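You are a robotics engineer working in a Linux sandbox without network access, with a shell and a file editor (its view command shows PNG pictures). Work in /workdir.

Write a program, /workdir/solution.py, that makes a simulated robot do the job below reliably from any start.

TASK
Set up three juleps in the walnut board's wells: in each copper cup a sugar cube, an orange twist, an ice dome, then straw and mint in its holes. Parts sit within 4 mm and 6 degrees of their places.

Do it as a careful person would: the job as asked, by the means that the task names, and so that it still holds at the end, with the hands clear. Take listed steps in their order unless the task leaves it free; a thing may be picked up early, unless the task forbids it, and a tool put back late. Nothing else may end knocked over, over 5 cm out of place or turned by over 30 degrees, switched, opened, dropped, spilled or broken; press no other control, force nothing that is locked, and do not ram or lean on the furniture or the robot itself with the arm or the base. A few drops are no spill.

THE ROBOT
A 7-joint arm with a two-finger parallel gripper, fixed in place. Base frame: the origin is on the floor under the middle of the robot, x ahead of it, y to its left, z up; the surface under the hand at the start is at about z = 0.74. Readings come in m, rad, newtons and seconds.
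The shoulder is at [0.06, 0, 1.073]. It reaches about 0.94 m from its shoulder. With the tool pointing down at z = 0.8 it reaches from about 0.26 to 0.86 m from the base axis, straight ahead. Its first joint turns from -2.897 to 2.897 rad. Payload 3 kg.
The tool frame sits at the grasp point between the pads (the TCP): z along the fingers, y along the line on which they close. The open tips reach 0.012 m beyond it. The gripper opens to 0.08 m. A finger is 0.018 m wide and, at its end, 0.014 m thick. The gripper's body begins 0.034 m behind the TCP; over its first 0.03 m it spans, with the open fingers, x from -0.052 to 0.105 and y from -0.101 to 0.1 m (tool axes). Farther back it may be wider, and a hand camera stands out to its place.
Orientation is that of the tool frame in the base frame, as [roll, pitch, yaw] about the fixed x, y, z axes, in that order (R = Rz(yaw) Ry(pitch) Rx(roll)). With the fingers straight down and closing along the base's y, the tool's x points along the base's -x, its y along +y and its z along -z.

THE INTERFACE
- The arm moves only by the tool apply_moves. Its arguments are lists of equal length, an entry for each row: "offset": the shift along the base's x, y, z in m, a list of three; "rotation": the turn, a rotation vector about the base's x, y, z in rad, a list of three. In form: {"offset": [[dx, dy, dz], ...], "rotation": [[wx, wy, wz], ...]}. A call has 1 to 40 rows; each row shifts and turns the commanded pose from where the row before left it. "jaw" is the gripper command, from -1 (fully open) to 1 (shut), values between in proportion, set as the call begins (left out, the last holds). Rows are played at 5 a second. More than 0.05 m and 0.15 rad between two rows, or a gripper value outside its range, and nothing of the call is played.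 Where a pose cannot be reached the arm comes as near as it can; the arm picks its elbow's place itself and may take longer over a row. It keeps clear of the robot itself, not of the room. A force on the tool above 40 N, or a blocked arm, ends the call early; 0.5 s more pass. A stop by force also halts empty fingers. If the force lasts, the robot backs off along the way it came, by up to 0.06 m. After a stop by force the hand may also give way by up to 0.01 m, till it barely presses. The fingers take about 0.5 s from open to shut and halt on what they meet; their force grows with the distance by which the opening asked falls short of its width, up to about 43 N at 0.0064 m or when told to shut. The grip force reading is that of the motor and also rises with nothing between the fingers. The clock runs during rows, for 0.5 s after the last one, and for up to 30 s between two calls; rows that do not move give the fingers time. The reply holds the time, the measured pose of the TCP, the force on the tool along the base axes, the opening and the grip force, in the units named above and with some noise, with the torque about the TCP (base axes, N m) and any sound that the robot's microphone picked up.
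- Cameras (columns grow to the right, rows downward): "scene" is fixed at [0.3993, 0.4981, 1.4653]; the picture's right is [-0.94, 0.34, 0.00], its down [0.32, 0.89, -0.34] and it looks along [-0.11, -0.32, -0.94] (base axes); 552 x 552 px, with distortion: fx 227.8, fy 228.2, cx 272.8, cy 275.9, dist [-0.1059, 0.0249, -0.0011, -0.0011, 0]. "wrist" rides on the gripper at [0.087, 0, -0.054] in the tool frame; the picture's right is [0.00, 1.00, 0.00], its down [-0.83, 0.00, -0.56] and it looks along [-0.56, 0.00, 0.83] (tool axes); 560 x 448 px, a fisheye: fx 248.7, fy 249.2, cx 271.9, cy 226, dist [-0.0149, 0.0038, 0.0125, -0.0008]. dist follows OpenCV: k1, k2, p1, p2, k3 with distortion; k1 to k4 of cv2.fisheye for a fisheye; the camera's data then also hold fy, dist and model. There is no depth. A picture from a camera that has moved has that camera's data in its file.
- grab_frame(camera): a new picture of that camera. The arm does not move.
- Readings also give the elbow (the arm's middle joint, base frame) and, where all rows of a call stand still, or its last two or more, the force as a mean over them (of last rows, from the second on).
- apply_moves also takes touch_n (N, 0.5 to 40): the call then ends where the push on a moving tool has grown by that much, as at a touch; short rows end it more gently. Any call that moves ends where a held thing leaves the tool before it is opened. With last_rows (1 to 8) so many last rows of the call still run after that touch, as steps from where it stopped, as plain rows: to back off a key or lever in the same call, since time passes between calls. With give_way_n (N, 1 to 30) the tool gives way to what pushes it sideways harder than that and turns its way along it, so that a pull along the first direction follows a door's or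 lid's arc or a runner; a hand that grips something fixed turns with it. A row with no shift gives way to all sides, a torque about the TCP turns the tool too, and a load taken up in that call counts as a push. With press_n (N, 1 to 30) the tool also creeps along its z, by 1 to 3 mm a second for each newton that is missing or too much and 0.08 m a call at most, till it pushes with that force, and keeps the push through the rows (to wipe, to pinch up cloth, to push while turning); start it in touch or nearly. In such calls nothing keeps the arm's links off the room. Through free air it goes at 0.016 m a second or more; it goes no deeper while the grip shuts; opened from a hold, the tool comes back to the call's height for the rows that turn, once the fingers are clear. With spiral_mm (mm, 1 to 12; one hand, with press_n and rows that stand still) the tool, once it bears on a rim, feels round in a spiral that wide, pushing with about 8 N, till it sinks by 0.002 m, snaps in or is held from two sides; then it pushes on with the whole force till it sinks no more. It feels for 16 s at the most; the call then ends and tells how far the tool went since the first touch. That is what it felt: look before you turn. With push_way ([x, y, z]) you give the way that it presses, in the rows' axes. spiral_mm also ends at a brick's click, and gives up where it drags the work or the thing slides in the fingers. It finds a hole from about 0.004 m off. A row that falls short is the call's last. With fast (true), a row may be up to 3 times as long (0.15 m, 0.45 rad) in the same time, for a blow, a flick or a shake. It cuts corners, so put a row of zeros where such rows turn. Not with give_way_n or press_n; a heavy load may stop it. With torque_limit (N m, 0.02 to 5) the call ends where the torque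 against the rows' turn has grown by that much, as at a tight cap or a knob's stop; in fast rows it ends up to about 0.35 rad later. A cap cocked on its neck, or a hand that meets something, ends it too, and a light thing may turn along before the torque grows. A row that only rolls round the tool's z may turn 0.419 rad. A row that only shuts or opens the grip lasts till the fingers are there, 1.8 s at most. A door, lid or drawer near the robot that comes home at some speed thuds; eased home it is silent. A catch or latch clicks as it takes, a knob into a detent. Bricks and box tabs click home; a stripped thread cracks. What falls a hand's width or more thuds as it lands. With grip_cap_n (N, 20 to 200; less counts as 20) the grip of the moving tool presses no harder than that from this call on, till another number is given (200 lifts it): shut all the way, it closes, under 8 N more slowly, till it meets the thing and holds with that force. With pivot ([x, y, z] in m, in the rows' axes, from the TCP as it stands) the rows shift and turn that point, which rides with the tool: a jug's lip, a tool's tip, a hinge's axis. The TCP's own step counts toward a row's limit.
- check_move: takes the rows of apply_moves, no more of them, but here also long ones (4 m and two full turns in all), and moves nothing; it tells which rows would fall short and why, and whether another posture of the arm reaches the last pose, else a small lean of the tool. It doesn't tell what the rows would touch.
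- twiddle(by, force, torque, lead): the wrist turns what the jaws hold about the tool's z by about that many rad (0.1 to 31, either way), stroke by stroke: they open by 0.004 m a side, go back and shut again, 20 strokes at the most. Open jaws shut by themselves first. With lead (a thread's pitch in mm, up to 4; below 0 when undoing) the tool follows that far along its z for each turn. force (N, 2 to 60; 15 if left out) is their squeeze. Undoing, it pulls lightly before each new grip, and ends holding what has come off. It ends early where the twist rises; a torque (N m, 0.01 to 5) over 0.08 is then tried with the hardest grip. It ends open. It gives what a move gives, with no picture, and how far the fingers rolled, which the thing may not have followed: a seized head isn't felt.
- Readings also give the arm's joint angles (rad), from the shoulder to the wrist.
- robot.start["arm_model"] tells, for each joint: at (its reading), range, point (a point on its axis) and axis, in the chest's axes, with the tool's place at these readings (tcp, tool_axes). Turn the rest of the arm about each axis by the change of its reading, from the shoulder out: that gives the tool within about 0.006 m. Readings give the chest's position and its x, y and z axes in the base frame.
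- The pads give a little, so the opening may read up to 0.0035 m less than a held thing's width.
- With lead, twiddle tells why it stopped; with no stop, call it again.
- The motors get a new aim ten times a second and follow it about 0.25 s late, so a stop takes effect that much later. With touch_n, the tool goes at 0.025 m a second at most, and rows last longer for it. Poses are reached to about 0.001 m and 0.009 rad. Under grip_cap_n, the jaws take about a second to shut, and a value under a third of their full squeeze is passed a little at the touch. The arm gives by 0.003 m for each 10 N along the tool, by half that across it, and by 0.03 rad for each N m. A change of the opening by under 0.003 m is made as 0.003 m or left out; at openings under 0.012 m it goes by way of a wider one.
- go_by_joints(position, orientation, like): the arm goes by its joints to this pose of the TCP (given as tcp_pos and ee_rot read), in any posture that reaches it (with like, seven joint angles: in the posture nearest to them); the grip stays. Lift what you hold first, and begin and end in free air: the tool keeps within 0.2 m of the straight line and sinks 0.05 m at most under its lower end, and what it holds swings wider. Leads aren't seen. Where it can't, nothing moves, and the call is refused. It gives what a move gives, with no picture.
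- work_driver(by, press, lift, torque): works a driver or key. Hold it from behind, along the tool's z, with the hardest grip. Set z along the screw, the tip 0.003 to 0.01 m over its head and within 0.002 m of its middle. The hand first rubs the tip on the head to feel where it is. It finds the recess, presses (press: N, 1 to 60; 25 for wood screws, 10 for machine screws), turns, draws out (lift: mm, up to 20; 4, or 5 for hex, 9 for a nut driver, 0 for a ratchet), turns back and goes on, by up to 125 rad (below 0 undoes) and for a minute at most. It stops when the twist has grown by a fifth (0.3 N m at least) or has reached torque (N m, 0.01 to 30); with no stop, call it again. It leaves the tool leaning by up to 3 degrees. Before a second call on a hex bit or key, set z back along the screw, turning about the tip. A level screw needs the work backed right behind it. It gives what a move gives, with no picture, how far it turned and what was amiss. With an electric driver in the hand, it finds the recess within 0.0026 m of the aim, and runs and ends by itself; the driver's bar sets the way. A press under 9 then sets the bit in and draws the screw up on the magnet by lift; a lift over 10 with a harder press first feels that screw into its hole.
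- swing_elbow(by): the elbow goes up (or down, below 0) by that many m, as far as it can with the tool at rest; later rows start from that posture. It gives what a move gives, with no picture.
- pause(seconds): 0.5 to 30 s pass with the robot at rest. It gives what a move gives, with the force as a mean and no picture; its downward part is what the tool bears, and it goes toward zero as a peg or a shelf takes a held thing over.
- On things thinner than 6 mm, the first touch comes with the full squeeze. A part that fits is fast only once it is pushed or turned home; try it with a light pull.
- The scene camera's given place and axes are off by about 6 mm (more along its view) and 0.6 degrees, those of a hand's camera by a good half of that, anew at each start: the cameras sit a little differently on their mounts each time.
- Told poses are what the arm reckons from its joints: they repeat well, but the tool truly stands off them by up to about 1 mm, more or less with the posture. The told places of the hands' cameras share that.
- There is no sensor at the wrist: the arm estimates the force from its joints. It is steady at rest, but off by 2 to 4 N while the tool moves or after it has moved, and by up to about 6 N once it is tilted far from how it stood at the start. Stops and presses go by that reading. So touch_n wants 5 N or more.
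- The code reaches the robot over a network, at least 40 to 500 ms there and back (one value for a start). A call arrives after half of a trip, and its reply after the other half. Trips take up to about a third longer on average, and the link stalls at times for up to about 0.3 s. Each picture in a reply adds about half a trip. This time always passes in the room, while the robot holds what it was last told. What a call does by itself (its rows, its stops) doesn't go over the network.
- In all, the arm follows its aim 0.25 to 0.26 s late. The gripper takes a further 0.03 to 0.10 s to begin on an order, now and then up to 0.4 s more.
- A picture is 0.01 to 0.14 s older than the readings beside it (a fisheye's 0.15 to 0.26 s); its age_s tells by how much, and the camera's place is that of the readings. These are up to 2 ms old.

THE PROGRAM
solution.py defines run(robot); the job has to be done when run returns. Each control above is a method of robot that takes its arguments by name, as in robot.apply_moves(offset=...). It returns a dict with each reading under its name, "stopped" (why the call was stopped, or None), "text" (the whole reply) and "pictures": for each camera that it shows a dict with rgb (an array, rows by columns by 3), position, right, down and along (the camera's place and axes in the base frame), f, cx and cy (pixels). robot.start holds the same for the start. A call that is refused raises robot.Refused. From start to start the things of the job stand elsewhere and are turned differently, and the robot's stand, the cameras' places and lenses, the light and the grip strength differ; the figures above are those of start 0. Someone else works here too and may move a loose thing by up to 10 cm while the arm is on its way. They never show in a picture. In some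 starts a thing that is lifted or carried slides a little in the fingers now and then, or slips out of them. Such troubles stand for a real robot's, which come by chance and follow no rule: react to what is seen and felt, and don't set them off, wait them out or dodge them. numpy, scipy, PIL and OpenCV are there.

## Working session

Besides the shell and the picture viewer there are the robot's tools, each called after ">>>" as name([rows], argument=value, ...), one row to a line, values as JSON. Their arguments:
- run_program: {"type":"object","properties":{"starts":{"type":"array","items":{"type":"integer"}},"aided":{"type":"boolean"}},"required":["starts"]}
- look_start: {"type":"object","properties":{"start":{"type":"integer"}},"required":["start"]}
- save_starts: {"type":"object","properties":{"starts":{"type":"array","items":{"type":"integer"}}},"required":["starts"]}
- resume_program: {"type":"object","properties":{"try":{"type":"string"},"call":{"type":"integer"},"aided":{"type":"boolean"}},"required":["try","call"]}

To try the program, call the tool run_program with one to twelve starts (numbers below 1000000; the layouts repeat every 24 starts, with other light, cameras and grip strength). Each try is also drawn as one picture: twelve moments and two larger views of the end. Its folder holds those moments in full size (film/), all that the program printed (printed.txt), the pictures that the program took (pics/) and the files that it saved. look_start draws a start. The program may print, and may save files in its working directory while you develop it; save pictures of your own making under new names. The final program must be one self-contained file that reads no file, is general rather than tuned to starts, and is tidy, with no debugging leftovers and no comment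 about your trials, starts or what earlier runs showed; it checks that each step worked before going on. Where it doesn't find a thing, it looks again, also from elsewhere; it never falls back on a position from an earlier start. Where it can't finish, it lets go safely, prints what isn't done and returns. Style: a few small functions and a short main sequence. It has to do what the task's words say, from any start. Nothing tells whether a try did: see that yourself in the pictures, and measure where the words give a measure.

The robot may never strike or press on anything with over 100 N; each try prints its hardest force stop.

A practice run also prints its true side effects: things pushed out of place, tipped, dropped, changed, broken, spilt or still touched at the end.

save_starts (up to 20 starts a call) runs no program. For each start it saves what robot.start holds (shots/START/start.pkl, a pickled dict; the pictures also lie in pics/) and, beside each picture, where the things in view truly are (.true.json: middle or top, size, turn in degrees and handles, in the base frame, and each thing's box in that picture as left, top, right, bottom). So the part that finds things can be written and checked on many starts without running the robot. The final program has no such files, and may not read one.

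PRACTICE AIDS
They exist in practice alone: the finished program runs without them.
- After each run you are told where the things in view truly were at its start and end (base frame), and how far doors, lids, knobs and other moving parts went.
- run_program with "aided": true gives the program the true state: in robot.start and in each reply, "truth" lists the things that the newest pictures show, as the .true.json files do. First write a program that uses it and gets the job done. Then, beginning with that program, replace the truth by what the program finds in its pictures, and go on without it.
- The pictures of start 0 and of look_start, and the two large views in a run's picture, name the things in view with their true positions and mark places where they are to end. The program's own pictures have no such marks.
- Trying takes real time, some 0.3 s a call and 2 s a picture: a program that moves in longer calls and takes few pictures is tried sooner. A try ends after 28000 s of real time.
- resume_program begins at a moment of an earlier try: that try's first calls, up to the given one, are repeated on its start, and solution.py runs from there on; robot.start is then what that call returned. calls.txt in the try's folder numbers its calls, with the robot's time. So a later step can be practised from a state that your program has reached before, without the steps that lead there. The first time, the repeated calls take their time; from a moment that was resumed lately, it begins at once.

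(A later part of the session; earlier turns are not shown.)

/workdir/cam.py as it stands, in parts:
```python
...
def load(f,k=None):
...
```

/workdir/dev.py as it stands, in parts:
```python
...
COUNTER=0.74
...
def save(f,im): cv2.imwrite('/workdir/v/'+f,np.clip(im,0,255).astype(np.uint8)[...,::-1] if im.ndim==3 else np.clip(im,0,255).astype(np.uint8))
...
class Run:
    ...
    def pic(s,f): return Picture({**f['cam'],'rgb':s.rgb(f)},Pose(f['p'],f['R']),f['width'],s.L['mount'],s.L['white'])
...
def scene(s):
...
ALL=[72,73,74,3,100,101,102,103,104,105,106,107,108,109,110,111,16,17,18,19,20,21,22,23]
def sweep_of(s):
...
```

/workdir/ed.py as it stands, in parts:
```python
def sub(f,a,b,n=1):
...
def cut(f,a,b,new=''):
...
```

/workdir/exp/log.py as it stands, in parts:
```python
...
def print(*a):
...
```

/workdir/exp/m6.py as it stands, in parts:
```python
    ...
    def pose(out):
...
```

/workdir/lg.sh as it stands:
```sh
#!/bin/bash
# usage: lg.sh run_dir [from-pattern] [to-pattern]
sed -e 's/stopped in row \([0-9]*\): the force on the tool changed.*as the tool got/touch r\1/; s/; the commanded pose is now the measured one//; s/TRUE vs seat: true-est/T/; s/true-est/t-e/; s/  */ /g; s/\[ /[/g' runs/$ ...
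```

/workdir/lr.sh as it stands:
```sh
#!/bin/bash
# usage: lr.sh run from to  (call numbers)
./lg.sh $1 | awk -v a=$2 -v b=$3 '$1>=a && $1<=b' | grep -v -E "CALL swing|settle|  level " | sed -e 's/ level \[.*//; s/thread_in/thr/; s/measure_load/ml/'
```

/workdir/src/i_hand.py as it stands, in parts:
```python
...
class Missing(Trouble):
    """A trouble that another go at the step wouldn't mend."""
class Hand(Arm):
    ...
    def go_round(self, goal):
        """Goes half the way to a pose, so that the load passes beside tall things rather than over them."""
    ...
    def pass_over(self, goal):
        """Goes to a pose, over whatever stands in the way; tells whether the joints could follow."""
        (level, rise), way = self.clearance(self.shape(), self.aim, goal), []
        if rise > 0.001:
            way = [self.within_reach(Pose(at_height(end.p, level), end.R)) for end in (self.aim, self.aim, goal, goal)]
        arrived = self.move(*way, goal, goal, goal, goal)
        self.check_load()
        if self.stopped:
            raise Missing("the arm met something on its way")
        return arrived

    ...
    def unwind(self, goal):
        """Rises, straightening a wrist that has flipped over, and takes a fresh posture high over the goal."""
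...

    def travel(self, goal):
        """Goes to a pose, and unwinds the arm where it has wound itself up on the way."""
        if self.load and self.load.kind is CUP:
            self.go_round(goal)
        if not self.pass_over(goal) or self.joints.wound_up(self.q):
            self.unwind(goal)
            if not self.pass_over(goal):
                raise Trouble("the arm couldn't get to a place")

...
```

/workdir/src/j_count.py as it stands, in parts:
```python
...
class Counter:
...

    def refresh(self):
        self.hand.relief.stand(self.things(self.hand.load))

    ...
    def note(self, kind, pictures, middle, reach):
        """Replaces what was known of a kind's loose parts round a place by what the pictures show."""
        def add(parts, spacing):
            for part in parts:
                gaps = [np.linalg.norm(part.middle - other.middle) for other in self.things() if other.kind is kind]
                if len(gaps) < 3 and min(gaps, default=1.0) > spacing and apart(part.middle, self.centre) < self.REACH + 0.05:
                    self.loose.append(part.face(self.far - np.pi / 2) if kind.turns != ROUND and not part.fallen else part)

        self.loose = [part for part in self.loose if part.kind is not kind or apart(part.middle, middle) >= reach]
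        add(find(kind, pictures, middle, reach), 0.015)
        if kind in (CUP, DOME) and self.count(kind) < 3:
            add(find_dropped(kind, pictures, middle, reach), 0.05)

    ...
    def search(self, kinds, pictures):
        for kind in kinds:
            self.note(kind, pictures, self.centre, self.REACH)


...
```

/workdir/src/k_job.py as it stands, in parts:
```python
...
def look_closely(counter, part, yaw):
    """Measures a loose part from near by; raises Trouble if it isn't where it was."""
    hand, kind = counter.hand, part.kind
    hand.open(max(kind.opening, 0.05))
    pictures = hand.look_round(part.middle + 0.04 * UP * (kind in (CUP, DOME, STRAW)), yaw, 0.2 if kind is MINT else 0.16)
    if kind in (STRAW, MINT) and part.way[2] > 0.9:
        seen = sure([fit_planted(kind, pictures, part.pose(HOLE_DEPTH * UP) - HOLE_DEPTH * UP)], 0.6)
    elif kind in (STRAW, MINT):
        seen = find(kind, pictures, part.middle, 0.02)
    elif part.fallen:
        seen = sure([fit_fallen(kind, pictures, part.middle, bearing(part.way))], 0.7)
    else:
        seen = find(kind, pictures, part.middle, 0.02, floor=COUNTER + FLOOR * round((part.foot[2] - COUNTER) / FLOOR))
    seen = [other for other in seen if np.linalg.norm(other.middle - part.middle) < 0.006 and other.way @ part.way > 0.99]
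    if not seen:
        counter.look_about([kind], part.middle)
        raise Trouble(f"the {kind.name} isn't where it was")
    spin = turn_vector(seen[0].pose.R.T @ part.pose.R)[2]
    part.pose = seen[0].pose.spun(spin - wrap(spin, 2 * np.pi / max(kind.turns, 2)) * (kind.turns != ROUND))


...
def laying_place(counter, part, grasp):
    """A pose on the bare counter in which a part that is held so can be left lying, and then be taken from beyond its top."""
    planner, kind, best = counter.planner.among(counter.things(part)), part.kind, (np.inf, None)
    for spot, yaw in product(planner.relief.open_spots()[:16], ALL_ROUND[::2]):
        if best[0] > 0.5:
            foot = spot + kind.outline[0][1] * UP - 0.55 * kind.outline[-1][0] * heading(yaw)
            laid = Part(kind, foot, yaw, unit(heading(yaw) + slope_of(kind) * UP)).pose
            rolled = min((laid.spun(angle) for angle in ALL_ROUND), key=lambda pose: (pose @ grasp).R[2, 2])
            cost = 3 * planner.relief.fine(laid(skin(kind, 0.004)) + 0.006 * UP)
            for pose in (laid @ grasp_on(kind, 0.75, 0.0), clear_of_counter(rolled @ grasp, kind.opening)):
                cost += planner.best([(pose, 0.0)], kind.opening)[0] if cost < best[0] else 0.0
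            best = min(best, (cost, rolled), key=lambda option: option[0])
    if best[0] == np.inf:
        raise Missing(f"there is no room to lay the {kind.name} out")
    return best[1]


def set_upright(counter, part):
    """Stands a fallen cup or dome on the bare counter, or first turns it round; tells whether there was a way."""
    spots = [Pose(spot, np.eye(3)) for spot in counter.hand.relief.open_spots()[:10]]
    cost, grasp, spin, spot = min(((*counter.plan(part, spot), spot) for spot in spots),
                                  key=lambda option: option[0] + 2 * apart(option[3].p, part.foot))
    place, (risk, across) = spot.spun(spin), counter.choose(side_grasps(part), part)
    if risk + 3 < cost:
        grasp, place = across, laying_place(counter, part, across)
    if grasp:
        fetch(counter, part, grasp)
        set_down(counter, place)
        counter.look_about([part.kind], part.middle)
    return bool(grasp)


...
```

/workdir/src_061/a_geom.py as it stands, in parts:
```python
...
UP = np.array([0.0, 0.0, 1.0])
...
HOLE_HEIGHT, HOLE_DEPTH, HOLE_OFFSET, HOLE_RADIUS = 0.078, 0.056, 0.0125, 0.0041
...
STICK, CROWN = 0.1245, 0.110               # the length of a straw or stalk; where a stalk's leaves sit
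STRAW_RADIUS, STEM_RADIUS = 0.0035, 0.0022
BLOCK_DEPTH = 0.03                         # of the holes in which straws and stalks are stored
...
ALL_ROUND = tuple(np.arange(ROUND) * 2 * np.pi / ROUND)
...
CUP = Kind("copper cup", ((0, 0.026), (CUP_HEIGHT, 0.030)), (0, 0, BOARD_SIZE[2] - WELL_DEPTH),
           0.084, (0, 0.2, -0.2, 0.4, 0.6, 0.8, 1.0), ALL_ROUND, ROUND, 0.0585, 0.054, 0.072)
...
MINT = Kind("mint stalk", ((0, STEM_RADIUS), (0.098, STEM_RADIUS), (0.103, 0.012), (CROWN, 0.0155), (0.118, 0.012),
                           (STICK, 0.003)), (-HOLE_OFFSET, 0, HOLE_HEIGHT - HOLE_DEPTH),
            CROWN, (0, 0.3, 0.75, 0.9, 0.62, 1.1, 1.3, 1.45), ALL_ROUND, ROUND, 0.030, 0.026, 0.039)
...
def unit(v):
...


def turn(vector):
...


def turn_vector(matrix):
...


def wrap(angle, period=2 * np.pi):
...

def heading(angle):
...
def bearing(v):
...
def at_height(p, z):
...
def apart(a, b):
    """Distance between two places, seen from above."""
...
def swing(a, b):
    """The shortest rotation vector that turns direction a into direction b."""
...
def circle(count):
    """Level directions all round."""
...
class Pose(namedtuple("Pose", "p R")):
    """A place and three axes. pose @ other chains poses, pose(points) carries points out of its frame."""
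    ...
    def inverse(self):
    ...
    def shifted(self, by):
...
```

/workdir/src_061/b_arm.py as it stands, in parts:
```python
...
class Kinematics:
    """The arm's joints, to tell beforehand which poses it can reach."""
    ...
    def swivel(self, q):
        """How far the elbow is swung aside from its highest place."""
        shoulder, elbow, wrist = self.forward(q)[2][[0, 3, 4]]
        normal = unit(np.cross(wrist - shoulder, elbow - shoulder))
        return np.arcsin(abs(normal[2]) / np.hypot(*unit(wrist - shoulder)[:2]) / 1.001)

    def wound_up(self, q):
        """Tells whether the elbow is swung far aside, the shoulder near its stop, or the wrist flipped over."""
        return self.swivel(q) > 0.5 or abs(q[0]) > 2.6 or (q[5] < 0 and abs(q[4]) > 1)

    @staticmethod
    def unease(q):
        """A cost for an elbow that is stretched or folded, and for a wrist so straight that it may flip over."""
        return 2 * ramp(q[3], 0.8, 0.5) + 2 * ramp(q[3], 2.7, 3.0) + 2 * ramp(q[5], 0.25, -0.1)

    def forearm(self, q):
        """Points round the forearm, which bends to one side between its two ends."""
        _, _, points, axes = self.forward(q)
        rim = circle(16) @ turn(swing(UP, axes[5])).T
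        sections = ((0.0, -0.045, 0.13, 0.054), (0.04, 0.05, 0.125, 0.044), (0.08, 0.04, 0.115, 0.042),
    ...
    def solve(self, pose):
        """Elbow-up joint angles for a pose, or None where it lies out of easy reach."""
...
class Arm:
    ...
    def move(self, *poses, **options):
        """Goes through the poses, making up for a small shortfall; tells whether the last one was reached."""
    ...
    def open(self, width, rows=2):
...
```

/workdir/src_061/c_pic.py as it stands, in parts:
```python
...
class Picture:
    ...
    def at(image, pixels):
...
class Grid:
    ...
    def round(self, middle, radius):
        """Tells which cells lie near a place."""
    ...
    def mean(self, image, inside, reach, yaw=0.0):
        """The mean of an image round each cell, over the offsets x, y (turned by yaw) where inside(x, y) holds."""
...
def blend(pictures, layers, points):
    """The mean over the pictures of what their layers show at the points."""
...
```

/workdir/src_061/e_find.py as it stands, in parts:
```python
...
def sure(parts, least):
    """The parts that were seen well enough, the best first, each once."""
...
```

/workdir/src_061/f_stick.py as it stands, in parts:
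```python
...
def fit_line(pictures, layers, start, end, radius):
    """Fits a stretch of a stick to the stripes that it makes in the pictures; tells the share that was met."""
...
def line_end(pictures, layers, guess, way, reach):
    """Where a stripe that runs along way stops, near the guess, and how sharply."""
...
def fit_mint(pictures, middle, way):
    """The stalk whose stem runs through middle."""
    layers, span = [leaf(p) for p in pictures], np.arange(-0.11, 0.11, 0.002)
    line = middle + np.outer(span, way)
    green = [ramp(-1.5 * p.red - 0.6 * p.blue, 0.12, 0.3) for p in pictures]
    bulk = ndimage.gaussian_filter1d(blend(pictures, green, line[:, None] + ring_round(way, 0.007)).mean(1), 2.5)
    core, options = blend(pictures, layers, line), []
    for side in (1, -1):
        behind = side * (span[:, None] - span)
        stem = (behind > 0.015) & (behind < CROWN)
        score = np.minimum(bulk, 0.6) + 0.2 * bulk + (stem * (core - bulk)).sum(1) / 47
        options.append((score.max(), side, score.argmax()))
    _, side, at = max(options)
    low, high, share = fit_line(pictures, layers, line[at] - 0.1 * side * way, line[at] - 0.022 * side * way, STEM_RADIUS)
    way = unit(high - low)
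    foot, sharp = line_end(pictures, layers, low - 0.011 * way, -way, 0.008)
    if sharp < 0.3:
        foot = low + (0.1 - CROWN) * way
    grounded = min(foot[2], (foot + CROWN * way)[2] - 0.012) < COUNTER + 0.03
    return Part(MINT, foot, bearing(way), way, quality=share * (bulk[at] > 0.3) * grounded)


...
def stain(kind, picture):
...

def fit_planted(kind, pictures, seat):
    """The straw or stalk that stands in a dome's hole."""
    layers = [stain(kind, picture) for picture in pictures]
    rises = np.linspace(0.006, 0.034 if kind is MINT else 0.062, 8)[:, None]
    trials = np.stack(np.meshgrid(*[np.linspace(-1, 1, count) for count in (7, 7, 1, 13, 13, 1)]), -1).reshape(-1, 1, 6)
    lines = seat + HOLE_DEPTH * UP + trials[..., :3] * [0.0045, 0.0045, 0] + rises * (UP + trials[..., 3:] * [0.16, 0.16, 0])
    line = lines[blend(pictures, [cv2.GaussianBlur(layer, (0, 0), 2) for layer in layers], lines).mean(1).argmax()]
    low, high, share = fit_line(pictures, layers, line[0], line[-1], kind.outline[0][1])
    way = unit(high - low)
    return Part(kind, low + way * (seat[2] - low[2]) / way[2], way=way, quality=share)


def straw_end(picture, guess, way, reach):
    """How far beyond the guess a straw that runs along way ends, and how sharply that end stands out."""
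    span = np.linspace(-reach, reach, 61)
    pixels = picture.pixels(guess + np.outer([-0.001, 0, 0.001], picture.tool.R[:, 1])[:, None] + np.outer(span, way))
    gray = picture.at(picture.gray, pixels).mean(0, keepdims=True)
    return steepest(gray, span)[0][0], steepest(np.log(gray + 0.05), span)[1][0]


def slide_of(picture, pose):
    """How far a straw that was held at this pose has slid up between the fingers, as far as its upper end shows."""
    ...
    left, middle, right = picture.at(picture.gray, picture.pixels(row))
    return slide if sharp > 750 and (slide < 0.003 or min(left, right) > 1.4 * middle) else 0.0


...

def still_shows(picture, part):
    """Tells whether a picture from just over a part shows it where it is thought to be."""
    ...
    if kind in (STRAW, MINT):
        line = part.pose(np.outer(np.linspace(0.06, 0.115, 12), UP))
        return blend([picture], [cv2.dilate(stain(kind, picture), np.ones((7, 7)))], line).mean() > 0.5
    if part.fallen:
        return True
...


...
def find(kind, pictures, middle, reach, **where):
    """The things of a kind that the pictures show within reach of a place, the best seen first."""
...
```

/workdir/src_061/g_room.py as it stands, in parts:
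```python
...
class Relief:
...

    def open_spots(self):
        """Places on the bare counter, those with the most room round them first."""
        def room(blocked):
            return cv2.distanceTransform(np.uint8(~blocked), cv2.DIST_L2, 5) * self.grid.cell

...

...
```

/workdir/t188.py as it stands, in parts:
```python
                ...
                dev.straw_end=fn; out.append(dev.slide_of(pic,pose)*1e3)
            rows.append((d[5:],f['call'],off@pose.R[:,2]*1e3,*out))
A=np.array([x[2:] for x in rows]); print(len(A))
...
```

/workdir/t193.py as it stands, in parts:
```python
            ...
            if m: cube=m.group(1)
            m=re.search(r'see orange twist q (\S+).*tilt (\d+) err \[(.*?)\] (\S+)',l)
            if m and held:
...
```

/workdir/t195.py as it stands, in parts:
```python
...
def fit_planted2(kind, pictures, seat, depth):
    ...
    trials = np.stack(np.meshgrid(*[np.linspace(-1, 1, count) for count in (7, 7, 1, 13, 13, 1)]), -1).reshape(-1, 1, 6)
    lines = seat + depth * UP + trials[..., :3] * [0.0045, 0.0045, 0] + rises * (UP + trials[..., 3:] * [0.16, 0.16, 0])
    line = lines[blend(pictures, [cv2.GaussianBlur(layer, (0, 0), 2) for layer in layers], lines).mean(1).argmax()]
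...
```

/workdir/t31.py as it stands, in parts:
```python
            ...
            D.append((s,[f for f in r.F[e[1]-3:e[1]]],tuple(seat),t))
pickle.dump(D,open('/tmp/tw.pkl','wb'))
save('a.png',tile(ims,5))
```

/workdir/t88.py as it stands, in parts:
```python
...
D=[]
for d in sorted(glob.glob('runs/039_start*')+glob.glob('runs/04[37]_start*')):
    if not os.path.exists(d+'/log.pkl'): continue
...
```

```bash
cd /workdir; cat > t197.py <<'E'
from dev import *
A=[];N=0
for d in sorted(glob.glob('runs/063_start*')+glob.glob('runs/059_start*')):
    L=pickle.load(open(d+'/log.pkl','rb')); K=Kinematics(L['start']); C=[c for c in L['calls'] if c['joint angles'] and c['name']!='grab_frame']; N+=1
    P=[Pose(np.array(c['tcp_pos']),Rotation.from_euler('xyz',c['ee_rot']).as_matrix()) for c in C]
    for i in range(1,len(C)):
        if C[i]['name']!='apply_moves' or 'unwind' in C[i]['tag']: continue
        if np.linalg.norm(P[i].p-P[i-1].p)<0.05 and np.linalg.norm(turn_vector(P[i].R@P[i-1].R.T))<0.3: continue
        q0,q1=np.array(C[i-1]['joint angles']),np.array(C[i]['joint angles'])
        a,b=K.solve(P[i-1]),K.solve(P[i])
        if b is None: continue
        A.append((K.swivel(q0),K.swivel(q1),abs(b[4]-q0[4]),min(b[5],q0[5]),b[5],P[i].p[2],K.wound_up(q1),K.forearm(q1)[:,2].min(),K.forearm(b)[:,2].min()))
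A=np.array(A,float); np.save('/tmp/sw.npy',A); print(N,len(A))
E
time python3 t197.py; cat > t198.py <<'E'
import numpy as np
np.set_printoptions(precision=2,suppress=True,linewidth=150)
A=np.load('/tmp/sw.npy'); bad=(A[:,1]>0.45)|(A[:,6]>0); print(bad.sum(), 'low',(bad&(A[:,7]<0.95)).sum())
for t in (0.5,0.7,0.9,1.1,1.4):
    for w in (0.4,0.6,0.8,1.0,2):
        m=(A[:,2]>t)&(A[:,3]<w); print(t,w,m.sum(),(m&bad).sum(),(m&bad&(A[:,7]<0.95)).sum(),end=' | ')
    print()
print(A[bad&(A[:,7]<0.95)])
E
python3 t198.py
```

```text
24 7914
314 low 32
0.5 0.4 256 33 13 | 0.5 0.6 796 79 19 | 0.5 0.8 1000 111 20 | 0.5 1.0 1146 138 22 | 0.5 2 1211 146 23 | 
0.7 0.4 195 29 13 | 0.7 0.6 465 59 19 | 0.7 0.8 536 69 20 | 0.7 1.0 588 78 21 | 0.7 2 603 79 22 | 
0.9 0.4 162 18 8 | 0.9 0.6 286 34 13 | 0.9 0.8 327 38 14 | 0.9 1.0 366 42 15 | 0.9 2 370 43 16 | 
1.1 0.4 133 15 8 | 1.1 0.6 228 26 12 | 1.1 0.8 260 27 13 | 1.1 1.0 281 28 14 | 1.1 2 283 29 15 | 
1.4 0.4 91 7 7 | 1.4 0.6 161 17 10 | 1.4 0.8 184 17 10 | 1.4 1.0 189 17 10 | 1.4 2 189 17 10 | 
[[0.15 0.46 0.21 0.48 0.48 0.86 0.   0.9  0.89]
 [0.42 0.54 0.3  1.09 1.09 0.8  1.   0.95 0.95]
 [0.15 0.82 1.18 0.62 1.08 0.89 1.   0.93 0.94]
 [0.25 0.6  0.17 0.46 0.46 0.8  1.   0.93 0.92]
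 [0.1  0.6  0.28 0.56 0.56 0.86 1.   0.95 0.94]
 [0.32 0.45 1.76 0.31 0.31 0.85 0.   0.9  0.93]
 [0.35 0.45 1.77 0.3  0.3  0.85 0.   0.9  0.93]
 [0.04 0.67 1.29 0.42 0.59 0.79 1.   0.9  0.91]
 [0.18 0.69 0.34 0.41 0.41 0.79 1.   0.91 0.89]
 [0.02 0.49 0.18 0.64 0.82 0.8  0.   0.92 0.92]
 [0.35 0.47 0.84 0.28 0.31 0.86 0.   0.93 0.96]
 [0.35 0.47 0.84 0.27 0.31 0.86 0.   0.94 0.96]
 [0.37 0.45 0.78 0.19 0.31 0.86 0.   0.93 0.95]
 [0.27 0.54 1.8  0.4  0.4  0.88 1.   0.94 0.98]
 [0.26 0.5  0.5  0.83 1.49 0.78 0.   0.91 0.93]
 [0.1  0.56 0.06 0.74 0.9  0.79 1.   0.93 0.93]
 [0.03 0.65 0.34 0.56 0.58 0.8  1.   0.88 0.89]
 [0.04 0.06 2.42 0.26 0.26 0.8  1.   0.9  0.96]
 [0.03 0.69 0.82 0.31 0.31 0.85 1.   0.85 0.85]
 [0.05 0.7  0.8  0.31 0.31 0.85 1.   0.85 0.85]
 [0.11 1.23 1.88 0.41 1.04 0.86 1.   0.93 0.98]
 [1.26 1.22 1.32 1.04 1.04 0.86 1.   0.92 0.98]
 [1.22 1.22 1.29 0.87 1.28 0.87 1.   0.95 0.99]
 [0.23 0.46 1.04 0.57 1.02 0.89 0.   0.95 0.96]
 [0.14 0.55 0.04 0.72 0.9  0.8  1.   0.91 0.92]
 [0.16 0.48 1.32 0.35 0.35 0.89 0.   0.9  0.93]
 [0.11 0.6  1.5  0.35 0.35 0.85 1.   0.85 0.9 ]
 [0.02 0.6  1.41 0.34 0.34 0.78 1.   0.82 0.85]
 [0.1  1.41 3.48 0.3  0.42 0.81 1.   0.87 0.96]
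 [0.03 0.95 0.8  0.55 0.61 0.79 1.   0.85 0.87]
 [0.05 0.52 2.08 0.42 0.42 0.8  1.   0.91 0.96]
 [0.81 0.56 1.75 0.42 0.42 0.8  1.   0.9  0.96]]
real	0m30.965s
user	0m30.719s
sys	0m0.128s
```

```bash
cd /workdir; sed -i "s/rows.append((d\[5:\],f\['call'\],/rows.append((d[5:],(f['call'],f['tag'][-26:]),/" t188.py; time python3 t188.py; ./lr.sh 063_start162 915 950 | cut -c1-130
```

```text
434
0.8341013824884793 0.4552714808314214 [ 0.4   1.06  5.13 15.51]
0.8778801843317973 0.2835423564001136 [ 0.4   1.06  4.29 10.  ]
051_start113 (1006, 'thread_in') [-6.1 -6.  -6.3]
051_start114 (793, 'fetch') [-6.5 -6.5 -6.8]
051_start114 (795, 'thread_in/measure_load') [-6.9 -6.5 -6.7]
051_start114 (799, 'thread_in') [-7.4 -6.7 -6.8]
051_start115 (1200, 'thread_in') [-2.9  0.  -2.5]
051_start116 (911, 'thread_in/feel_in') [-0.1  2.3  0.8]
051_start119 (1834, 'thread_in/feel_in') [6.8 6.4 6.3]
051_start119 (1837, 'thread_in/measure_load') [7.7 7.6 7.5]
051_start119 (1841, 'thread_in') [7.9 7.4 7.5]
051_start131 (733, 'thread_in/measure_load') [-2.8 -3.5 -3.7]
051_start131 (737, 'thread_in') [-4.9 -5.5 -5.6]
055_start107 (930, 'fetch') [-7.  -5.6 -5.8]
055_start107 (932, 'thread_in/measure_load') [-6.6 -6.3 -6.5]
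055_start107 (936, 'thread_in') [-6.3 -5.6 -5.7]
055_start107 (948, 'thread_in/measure_load') [-5.1 -4.7 -4.7]
055_start107 (962, 'thread_in/feel_in') [-1.2 -5.2 -5.2]
055_start108 (907, 'thread_in') [-3.6 -2.1  0. ]
055_start112 (888, 'fetch') [-4.6 -5.1 -5.2]
055_start112 (890, 'thread_in/measure_load') [-5.6 -6.9 -7.2]
055_start112 (895, 'thread_in') [-5.4  0.   0. ]
055_start112 (900, 'thread_in/feel_in') [2.4 0.  0.5]
055_start114 (881, 'fetch') [-5.8 -5.3 -5.4]
055_start114 (883, 'thread_in/measure_load') [-6.5 -5.2 -5.5]
055_start114 (887, 'thread_in') [-5.7 -5.  -5. ]
055_start119 (2198, 'fetch') [-3.9 -3.5 -3.6]
055_start119 (2200, 'thread_in/measure_load') [-5.4 -5.7 -5.9]
055_start119 (2204, 'thread_in') [-6.7 -6.3 -6.5]
055_start119 (2209, 'thread_in/feel_in') [-2.7 -2.4 -2.4]
055_start21 (1006, 'fetch') [-3.8 -3.2 -3.5]
055_start21 (1008, 'thread_in/measure_load') [-4.4 -3.5 -3.8]
055_start21 (1013, 'thread_in') [-5.2 -4.  -4.5]
055_start21 (1020, 'thread_in/measure_load') [-1.2 -4.4 -4.4]
055_start21 (1031, 'thread_in/feel_in') [-0.2 -4.3 -4.3]
055_start73 (834, 'fetch') [-7.6 -6.9 -7.1]
055_start73 (836, 'thread_in/measure_load') [-6.8 -6.6 -6.9]
055_start73 (840, 'thread_in') [-6.4 -5.9 -6.3]
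055_start73 (848, 'thread_in/measure_load') [-1.4 -5.6 -5.7]
055_start73 (852, 'thread_in') [-4.3 -5.7 -5.7]
055_start73 (855, 'thread_in/feel_in') [-0.6 -5.2 -5.2]
055_start75 (834, 'fetch') [-4.1 -2.8 -3. ]
055_start75 (836, 'thread_in/measure_load') [-3.6 -3.3 -3.3]
055_start75 (840, 'thread_in') [-5.1 -4.4 -4.4]
059_start144 (910, 'thread_in') [-2.8 -2.1 -2.4]
059_start146 (1016, 'fetch') [-0.5  2.3  2.4]
059_start146 (1018, 'thread_in/measure_load') [-3.2 -2.5 -2.6]
059_start149 (971, 'thread_in') [-1.   0.   2.1]
059_start151 (1151, 'thread_in/measure_load') [-2.6 -1.  -1. ]
059_start151 (1153, 'thread_in') [-2.8 -1.3 -1.6]
059_start151 (1218, 'thread_in') [-1.   2.3  0. ]
059_start151 (1227, 'thread_in/feel_in') [-3.5  0.   0. ]
059_start154 (1241, 'fetch') [-4.  -3.3 -3.7]
059_start154 (1245, 'thread_in') [-1.7  5.3 -1. ]
059_start154 (1257, 'thread_in/feel_in') [-7.1  0.  -6.5]
059_start155 (755, 'thread_in/measure_load') [-2.9 -2.9 -3. ]
063_start156 (711, 'fetch') [-6.  -6.3 -6.5]
063_start157 (1521, 'thread_in/measure_load') [-4.2 -3.4 -3.7]
063_start158 (1028, 'fetch') [-2.8 -2.9 -3.2]
063_start159 (829, 'thread_in/feel_in') [ 0.2  0.  10.5]
063_start159 (888, 'thread_in') [0.2 5.6 1. ]
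063_start159 (900, 'thread_in/feel_in') [-5.6  0.  -4. ]
063_start159 (903, 'thread_in/feel_in') [-3.4  0.  -2.4]
063_start162 (911, 'thread_in') [-0.1  5.5 -0.2]
063_start162 (916, 'thread_in/feel_in') [-6.3  9.7 -6. ]
063_start165 (1064, 'fetch') [-3.  -1.9 -2.2]
063_start165 (1080, 'thread_in/feel_in') [-2.3  0.   0. ]
063_start167 (901, 'thread_in') [-0.9  4.3 -0.5]
063_start167 (909, 'thread_in/feel_in') [-4.7  9.5 -4.7]
916  held thr/feel_in off [1. 0.1 6.3] tilt 0/0 yaw -7 w 7.0 f 1.9
916  slide 9.7
917  CAUGHT
919  held thr/ml off [1.8 -0.2 16.2] tilt 0/0 yaw -7 w 7.0 f 1.7
919  fit_held q 1.00 moved [7.8 0.3 -0.3] t-e [-0.3 -0.9 -16.3] yaw -7 tilt 0
921  held thr off [-1.1 0.1 16. ] tilt 4/0 yaw -7 w 7.0 f 2.3
921  dome off [0.1 -0.8]
927  held thr/feel_in off [-6. 0.6 17.5] tilt 9/0 yaw 3 w 6.8 f 1.1
930  held thr/feel_in off [-11. -0. 21.2] tilt 14/0 yaw 3 w 6.8 f 1.1
941  inspect straw 0 T [-4.9 -87.1 -0.2] yaw 5 tilt 0 | seen None
948  about [array([506.2, 89.6, 807.7])]
948  PRINT trouble: the straw didn't arrive in its place
948  plan [506.2 89.6 807.7] inf
948  PRINT trouble: the straw is out of reach
948  FIT again straw 0
948  plan [506.2 89.6 807.7] inf
948  PRINT trouble: the straw is out of reach
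948  FIT mint stalk 2
948  choose [410.7 32.3 749.5] 0.2 [0. -0. 1.]
948  choose [774.7 42.3 749.9] 5.7 [-5. 0. 6.5]
948  choose [623.6 -160.1 749.5] 2.3 [-8.5 -0. 1. ]
948  raking [774.7 42.3 749.9] 2.3 [-64. 13.6 0. ]
real	0m28.300s
user	0m26.187s
sys	0m1.788s
```

```bash
cd /workdir; cp -r src src_063; cat > e1.py <<'E'
from ed import *
f='src/f_stick.py'
sub(f,'''    """How far beyond the guess a straw that runs along way ends, and how sharply that end stands out."""
    span = np.linspace(-reach, reach, 61)
    pixels = picture.pixels(guess + np.outer([-0.001, 0, 0.001], picture.tool.R[:, 1])[:, None] + np.outer(span, way))
    gray = picture.at(picture.gray, pixels).mean(0, keepdims=True)
''','''    """How far beyond the guess a straw that runs along way ends, and how sharply that end stands out.
    Only what is dark over a straw's whole width counts, so that one that stands farther off doesn't."""
    span, across = np.linspace(-reach, reach, 61), np.outer(np.linspace(-0.004, 0.004, 17), picture.tool.R[:, 1])
    gray = picture.at(picture.gray, picture.pixels(guess + across[:, None] + np.outer(span, way)))
    gray = ndimage.maximum_filter1d(gray, 9, axis=0)[4:-4].min(0, keepdims=True)
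''')
sub(f,"(slide < 0.003 or min(left, right) > 1.4 * middle)","(slide < 0.003 or (slide < 0.0085 and min(left, right) > 1.4 * middle))")
sub(f,'''def fit_planted(kind, pictures, seat):
    """The straw or stalk that stands in a dome's hole."""''','''def fit_planted(kind, pictures, seat, depth=HOLE_DEPTH):
    """The straw or stalk that stands in a hole, measured from this height over its foot upward."""''')
sub(f,"lines = seat + HOLE_DEPTH * UP + trials","lines = seat + depth * UP + trials")
sub(f,'''    low, high, share = fit_line(pictures, layers, line[at] - 0.1 * side * way, line[at] - 0.022 * side * way, STEM_RADIUS)
    way = unit(high - low)
    foot, sharp = line_end(pictures, layers, low - 0.011 * way, -way, 0.008)
    if sharp < 0.3:
        foot = low + (0.1 - CROWN) * way
''','''    stands = side * way[2] > 0.9  # in the block, which hides its foot, while its leaves hide its neck
    low, high, share = fit_line(pictures, layers, *line[at] - np.outer((0.072, 0.036) if stands else (0.1, 0.022), side * way),
                                STEM_RADIUS)
    way = unit(high - low)
    foot, sharp = line_end(pictures, layers, low - 0.011 * way, -way, 0.008)
    if stands and abs(line[at, 2] - COUNTER - CROWN) < 0.03:
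        foot = low + (COUNTER + 0.006 - low[2]) / way[2] * way
    elif stands or sharp < 0.3:
        foot = line[at] - CROWN * way if stands else low + (0.1 - CROWN) * way
''')
f='src/k_job.py'
sub(f,'''        seen = sure([fit_planted(kind, pictures, part.pose(HOLE_DEPTH * UP) - HOLE_DEPTH * UP)], 0.6)
''','''        depth = BLOCK_DEPTH + 0.004 if kind is MINT else HOLE_DEPTH
        seen = sure([fit_planted(kind, pictures, part.pose(depth * UP) - depth * UP, depth)], 0.6)
''')
E
python3 e1.py; cat > t199.py <<'E'
from dev import *
for s in ALL:
    d,parts=scene(s)
    try: P=sweep_of(s)
    except Exception as e:
        r=Run(sorted(os.path.basename(os.path.dirname(x)) for x in glob.glob(f'/workdir/runs/*_start{s}/log.pkl'))[-1]); P=[r.pic(f) for f in r.F if not f['step']][-31:]
    o,n=d['o'],d['n']; c=o-0.1*heading(n)-0.03*heading(n+np.pi/2)
    F=find(MINT,P,c,0.45); old=[p for p in parts if p.kind is MINT]
    print(s%24,[('%.2f'%p.quality,'%.2f'%p.way[2],'%.0f'%(1e3*min(np.linalg.norm(p.middle-q.middle) for q in old))) for p in F],flush=True)
r=Run('063_start166')
for lo,hi in ((410,414),(417,421),(600,604),(614,618)):
    P=[r.pic(f) for f in r.F if lo<=f['call']<=hi]
    print(lo,[(p.foot*1e3,p.way,p.quality) for p in find(MINT,P,np.array([0.74,-0.15,0]),0.17)])
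E
time python3 t199.py
```

```text
0 [('0.85', '0.13', '0'), ('0.83', '0.11', '0'), ('0.73', '0.12', '0')]
1 [('0.94', '0.12', '0'), ('0.93', '0.13', '0'), ('0.93', '0.12', '0')]
2 [('0.90', '0.19', '0'), ('0.86', '0.13', '0'), ('0.83', '0.12', '0')]
3 [('0.99', '0.11', '0'), ('0.98', '0.12', '0'), ('0.98', '0.12', '0')]
4 [('0.99', '0.12', '0'), ('0.99', '0.33', '0'), ('0.95', '0.12', '0')]
5 [('0.95', '0.12', '0'), ('0.84', '0.03', '0'), ('0.84', '0.12', '0')]
6 [('0.90', '0.13', '0'), ('0.89', '0.96', '2'), ('0.80', '-0.04', '0')]
7 [('0.98', '0.12', '0'), ('0.96', '0.17', '0'), ('0.90', '0.12', '0')]
8 [('0.89', '0.13', '0'), ('0.73', '0.12', '0'), ('0.71', '0.12', '0')]
9 [('0.96', '0.12', '0'), ('0.88', '0.12', '0'), ('0.55', '0.18', '0')]
10 [('0.97', '0.12', '0'), ('0.94', '0.13', '0'), ('0.93', '0.12', '0')]
11 [('0.96', '0.06', '0'), ('0.94', '0.12', '0'), ('0.89', '0.03', '0')]
12 [('0.99', '0.12', '0'), ('0.99', '0.12', '0'), ('0.99', '0.12', '0')]
13 [('0.99', '0.12', '0'), ('0.94', '0.12', '0'), ('0.90', '1.00', '2')]
14 [('0.97', '0.12', '0'), ('0.93', '0.13', '0'), ('0.90', '0.12', '0')]
15 [('0.95', '0.13', '0'), ('0.92', '0.12', '0'), ('0.87', '0.13', '0')]
16 [('0.93', '-0.14', '0'), ('0.90', '0.12', '0'), ('0.79', '0.02', '0')]
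17 [('0.93', '0.12', '0'), ('0.92', '0.12', '0'), ('0.87', '0.11', '0')]
18 [('0.95', '0.12', '0'), ('0.95', '0.13', '0'), ('0.92', '0.13', '0')]
19 [('0.99', '0.18', '0'), ('0.99', '0.11', '0'), ('0.95', '0.13', '0')]
20 [('0.96', '0.12', '0'), ('0.94', '0.12', '0'), ('0.89', '0.04', '0')]
21 [('0.95', '0.12', '0'), ('0.94', '0.12', '0'), ('0.79', '0.12', '0')]
22 [('1.00', '0.12', '0'), ('0.96', '1.00', '3'), ('0.93', '0.12', '0')]
23 [('0.97', '0.12', '0'), ('0.94', '0.12', '0'), ('0.90', '-0.06', '0')]
410 []
417 [(array([ 746.76, -159.48,  746.  ]), array([ 0.07, -0.05,  1.  ]), np.float64(0.5735550677688824))]
600 [(array([ 742.19, -156.89,  746.  ]), array([ 0.01, -0.02,  1.  ]), np.float64(0.9717750438249908))]
614 []
real	2m5.578s
user	2m0.495s
sys	0m1.226s
```

```bash
cd /workdir; cat > e2.py <<'E'
from ed import *
f='src/f_stick.py'
cut(f,"    stands = side * way[2] > 0.9","    grounded =",'''    stands = side * way[2] > 0.9  # in the block, which hides its foot, while its leaves hide its neck
    far, near = (0.072, 0.036) if stands else (0.1, 0.022)
    low, high, share = fit_line(pictures, layers, line[at] - far * side * way, line[at] - near * side * way, STEM_RADIUS)
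    way = unit(high - low)
    foot, sharp = line_end(pictures, layers, low - 0.011 * way, -way, 0.008)
    if stands or sharp < 0.3:
        foot = low + (far - CROWN) * way
    if stands and abs(foot[2] - COUNTER) < 0.03:
        foot = foot + (COUNTER + 0.006 - foot[2]) * way
''')
sub(f,'''def still_shows(picture, part):''','''def stick_shows(pictures, stick):
    line = stick.pose(np.outer(np.linspace(0.06, 0.115, 12), UP))
    return blend(pictures, [cv2.dilate(stain(stick.kind, picture), np.ones((7, 7))) for picture in pictures], line).mean() > 0.5


def still_shows(picture, part):''')
sub(f,'''        line = part.pose(np.outer(np.linspace(0.06, 0.115, 12), UP))
        return blend([picture], [cv2.dilate(stain(kind, picture), np.ones((7, 7)))], line).mean() > 0.5
''','''        return stick_shows([picture], part)
''')
f='src/j_count.py'
sub(f,'''        self.loose = [part for part in self.loose if part.kind is not kind or apart(part.middle, middle) >= reach]
        add(find(kind, pictures, middle, reach), 0.015)
''','''        known = [part for part in self.loose if part.kind is kind and apart(part.middle, middle) < reach]
        self.loose = [part for part in self.loose if part not in known]
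        add(find(kind, pictures, middle, reach), 0.015)
        if kind is MINT:  # a standing one is hard to make out from above
            add([stalk for stalk in known if stalk.way[2] > 0.9 and stick_shows(pictures, stalk)], 0.03)
''')
sub(f,"apart(part.middle, self.centre) < self.REACH + 0.05","apart(part.middle, self.centre) < self.REACH + 0.1")
sub(f,'''    def refresh(self):''','''    def open_spots(self):
        return [spot for spot in self.hand.relief.open_spots() if apart(spot, self.centre) < self.REACH]

    def refresh(self):''')
f='src/k_job.py'
sub(f,"product(planner.relief.open_spots()[:16], ALL_ROUND[::2])","product([spot for spot in planner.relief.open_spots()[:16] if counter.covers(spot)], ALL_ROUND[::2])")
sub(f,"for spot in counter.hand.relief.open_spots()[:10]]","for spot in counter.hand.relief.open_spots()[:12] if counter.covers(spot)]")
f='src/j_count.py'
sub(f,'''    def open_spots(self):
        return [spot for spot in self.hand.relief.open_spots() if apart(spot, self.centre) < self.REACH]
''','''    def covers(self, spot, margin=0.0):
        return apart(spot, self.centre) < self.REACH + margin
''')
sub(f,"apart(part.middle, self.centre) < self.REACH + 0.1","self.covers(part.middle, 0.1)")
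sub(f,"self.note(kind, pictures, self.centre, self.REACH)","self.note(kind, pictures, self.centre, self.REACH + 0.05)")
f='src/i_hand.py'
sub(f,'''        if self.stopped:
            raise Missing(''','''        if self.stopped:
            self.move(self.pose.shifted(0.06 * UP))
            raise Missing(''')
sub(f,'''        if self.load and self.load.kind is CUP:
            self.go_round(goal)
''','''        if self.load and self.load.kind is CUP:
            self.go_round(goal)
        elif self.joints.swings_low(self.q, goal):
            self.unwind(goal)
''')
f='src/b_arm.py'
sub(f,'''    @staticmethod
    def unease''','''    def swings_low(self, q, goal):
        """Tells whether the way to a pose rolls a nearly straight wrist, which swings the elbow out, with the forearm low."""
        end = self.solve(goal)
        return (end is not None and abs(end[4] - q[4]) > 0.7 and min(end[5], q[5]) < 0.6
                and self.forearm(end)[:, 2].min() < COUNTER + 0.2)

    @staticmethod
    def unease''')
E
python3 e2.py; cat ed.py; sed -n '/^def fit_mint/,/^def find_mint/p' src/f_stick.py; python3 - <<'E'
import numpy as np
A=np.load('/tmp/sw.npy'); m=(A[:,2]>0.7)&(A[:,3]<0.6)&(A[:,8]<0.94); print(m.sum()/24, (m&(A[:,1]>0.45)).sum())
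E
```

```text
def sub(f,a,b,n=1):
    f='/workdir/src/'+f if '/' not in f else f
    s=open(f).read(); assert a in s,(f,a); open(f,'w').write(s.replace(a,b,n))
def cut(f,a,b,new=''):
    f='/workdir/src/'+f if '/' not in f else f
    s=open(f).read(); i=s.index(a); j=s.index(b,i+1) if b else len(s); open(f,'w').write(s[:i]+new+s[j:])
def fit_mint(pictures, middle, way):
    """The stalk whose stem runs through middle."""
    layers, span = [leaf(p) for p in pictures], np.arange(-0.11, 0.11, 0.002)
    line = middle + np.outer(span, way)
    green = [ramp(-1.5 * p.red - 0.6 * p.blue, 0.12, 0.3) for p in pictures]
    bulk = ndimage.gaussian_filter1d(blend(pictures, green, line[:, None] + ring_round(way, 0.007)).mean(1), 2.5)
    core, options = blend(pictures, layers, line), []
    for side in (1, -1):
        behind = side * (span[:, None] - span)
        stem = (behind > 0.015) & (behind < CROWN)
        score = np.minimum(bulk, 0.6) + 0.2 * bulk + (stem * (core - bulk)).sum(1) / 47
        options.append((score.max(), side, score.argmax()))
    _, side, at = max(options)
    stands = side * way[2] > 0.9  # in the block, which hides its foot, while its leaves hide its neck
    far, near = (0.072, 0.036) if stands else (0.1, 0.022)
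    low, high, share = fit_line(pictures, layers, line[at] - far * side * way, line[at] - near * side * way, STEM_RADIUS)
    way = unit(high - low)
    foot, sharp = line_end(pictures, layers, low - 0.011 * way, -way, 0.008)
    if stands or sharp < 0.3:
        foot = low + (far - CROWN) * way
    if stands and abs(foot[2] - COUNTER) < 0.03:
        foot = foot + (COUNTER + 0.006 - foot[2]) * way
    grounded = min(foot[2], (foot + CROWN * way)[2] - 0.012) < COUNTER + 0.03
    return Part(MINT, foot, bearing(way), way, quality=share * (bulk[at] > 0.3) * grounded)


def find_mint(pictures, middle, reach):
4.291666666666667 9
```

```bash
cd /workdir; cat > t200.py <<'E'
from dev import *
rows=[]
for d in sorted(glob.glob('runs/05[159]_start*')+glob.glob('runs/063_start*')+glob.glob('runs/04[37]_start*')):
    try: r=Run(d[5:])
    except Exception: continue
    E=[e for e in r.L['events'] if e[0]=='see']
    for i,f in enumerate(r.F[:-1]):
        if f['load']=='orange twist' and f['tag']=='drop_in' and r.F[i+1]['load'] is None:
            after=[e for e in E if e[1]>i][:1]
            if not after or after[0][1]-i>5: continue
            e=after[0]; fl=Pose(*e[3])
            def near(name,T,z=None):
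                T=[t for t in T if name in t['name'] and apart(np.array(t['centre']),fl.p)<0.03]; return T[0] if T else None
            tw=near('twist',f['truth']); cup=near('cup',f['truth']) or near('cup',e[5]); tw2=near('twist',e[5]); cu2=near('cube',e[5])
            before=[x for x in E if x[1]<=i and apart(x[3][0],fl.p)<0.01]
            cu=near('cube',f['truth']) or (before and near('cube',before[-1][5]))
            if not(tw and cup and tw2 and cu): continue
            fl=Pose(at_height(np.array(cup['centre']),0),fl.R); loc=lambda t:fl.inverse()(np.array(t['centre']))*1e3
            yaw=lambda t,n:np.degrees(wrap(np.radians(t['yaw'])-bearing(fl.R[:,0]),2*np.pi/n))
            lean=np.degrees(turn_vector(swing(-UP,f['R'][:,2]) if 0 else turn(swing(-UP,f['R'][:,2]))))@fl.R
            rows.append((d[5:],*loc(tw),yaw(tw,1),tw['tilt'],*loc(cu)[:2],yaw(cu,4),*loc(tw2)[:2],tw2['tilt'],*lean[:2],*(loc(cu2)[:2]-loc(cu)[:2] if cu2 else (0,0)),f['width']*1e3,np.sign(f['R'][:,0]@fl.R[:,0]))); sz=tw['size']
pickle.dump(rows,open('/tmp/tw.pkl','wb')); print(len(rows),sz)
print('run x y z yaw tilt | cube x y yaw | after x y tilt | lean | cube moved | w side')
for x in rows:
    if x[11]>5: print(x[0],np.round(x[1:],1))
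A=np.array([x[1:] for x in rows]); ok=A[:,10]<=5
print(np.percentile(A[ok],[5,25,50,75,95],axis=0).round(1))
im=np.full((600,1200,3),255,np.uint8)
for a in A:
    c=(255,0,0) if a[10]>5 else (0,150,0)
    cv2.circle(im,(int(300+a[0]*50),int(300-(a[1]-9)*80)),5,c,-1)
    gap=a[1]-a[6]-7.5*(np.cos(np.radians(a[7]))+abs(np.sin(np.radians(a[7]))))
    cv2.circle(im,(int(900+(gap-10)*50),int(300-(a[1]-9)*80)),5,c,-1)
for k in range(-3,4):
    cv2.putText(im,str(9+k),(0,300-80*k),0,0.5,(0,0,0)); cv2.putText(im,str(k),(300+50*k,595),0,0.5,(0,0,0)); cv2.putText(im,str(10+k),(900+50*k,595),0,0.5,(0,0,0))
save('a.png',im)
E
python3 t200.py
```

```text
127 [0.024, 0.016, 0.014]
run x y z yaw tilt | cube x y yaw | after x y tilt | lean | cube moved | w side
055_start107 [  2.3   9.2 855.    0.    4.    1.2  -9.9   0.    0.8   6.4  60.    0.1  -0.1   0.    0.   14.4   1. ]
055_start119 [ -0.7   9.  855.   -0.7  11.   -1.2  -8.   -0.7   1.3  11.   43.    0.1  -0.4   0.    0.   14.4  -1. ]
055_start73 [  0.7   9.2 855.    0.    0.   -0.7  -9.2   0.    2.1   5.   60.   -0.2  -0.1   0.   -2.8  14.7  -1. ]
059_start144 [  0.6   7.8 855.    0.5   1.    0.1  -8.5  -0.5   0.7   5.   60.    0.2   0.1   0.   -1.4  14.9  -1. ]
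059_start145 [  0.    8.5 850.   -0.    1.   -1.4  -8.5  -0.    0.    9.9  60.   -0.5   0.   -0.   -1.4  14.5  -1. ]
059_start148 [  0.7   8.5 855.   -0.6   1.   -0.   -9.2   0.4   0.    9.2  60.    0.3  -0.5   0.    0.   14.8  -1. ]
059_start150 [ -1.7   9.1 854.    0.4   0.   -0.3  -9.    0.4  -3.9   5.1  60.    0.    0.4  -1.1  -2.   14.6  -1. ]
059_start154 [ -0.    8.1 854.    0.    0.   -0.2 -10.    0.    1.8   6.8  73.   -0.5   0.2   0.    0.   15.   -1. ]
063_start157 [  1.3   7.7 852.   -0.1   1.   -0.1 -10.6   1.9   1.    3.5  60.   -0.1   0.1   0.6  -2.2  14.4  -1. ]
[[ -0.9   7.2 850.   -0.6   0.   -1.4 -11.   -1.3  -0.9   7.    0.   -0.3  -0.5   0.    0.   14.1  -1. ]
 [  0.    8.  852.   -0.2   0.   -0.5  -9.9  -0.4   0.    8.    0.   -0.1  -0.2   0.    0.   14.3  -1. ]
 [  0.6   9.  853.   -0.    0.    0.1  -9.    0.    0.6   8.5   0.    0.   -0.    0.    0.   14.4  -1. ]
 [  1.    9.2 854.7   0.3   0.    0.8  -8.2   0.4   1.1   9.2   0.    0.1   0.1   0.    0.   14.6   1. ]
 [  1.7   9.9 855.    0.7   1.    1.7  -7.1   2.1   1.7   9.9   0.    0.3   0.4   0.    0.   14.8   1. ]]
```

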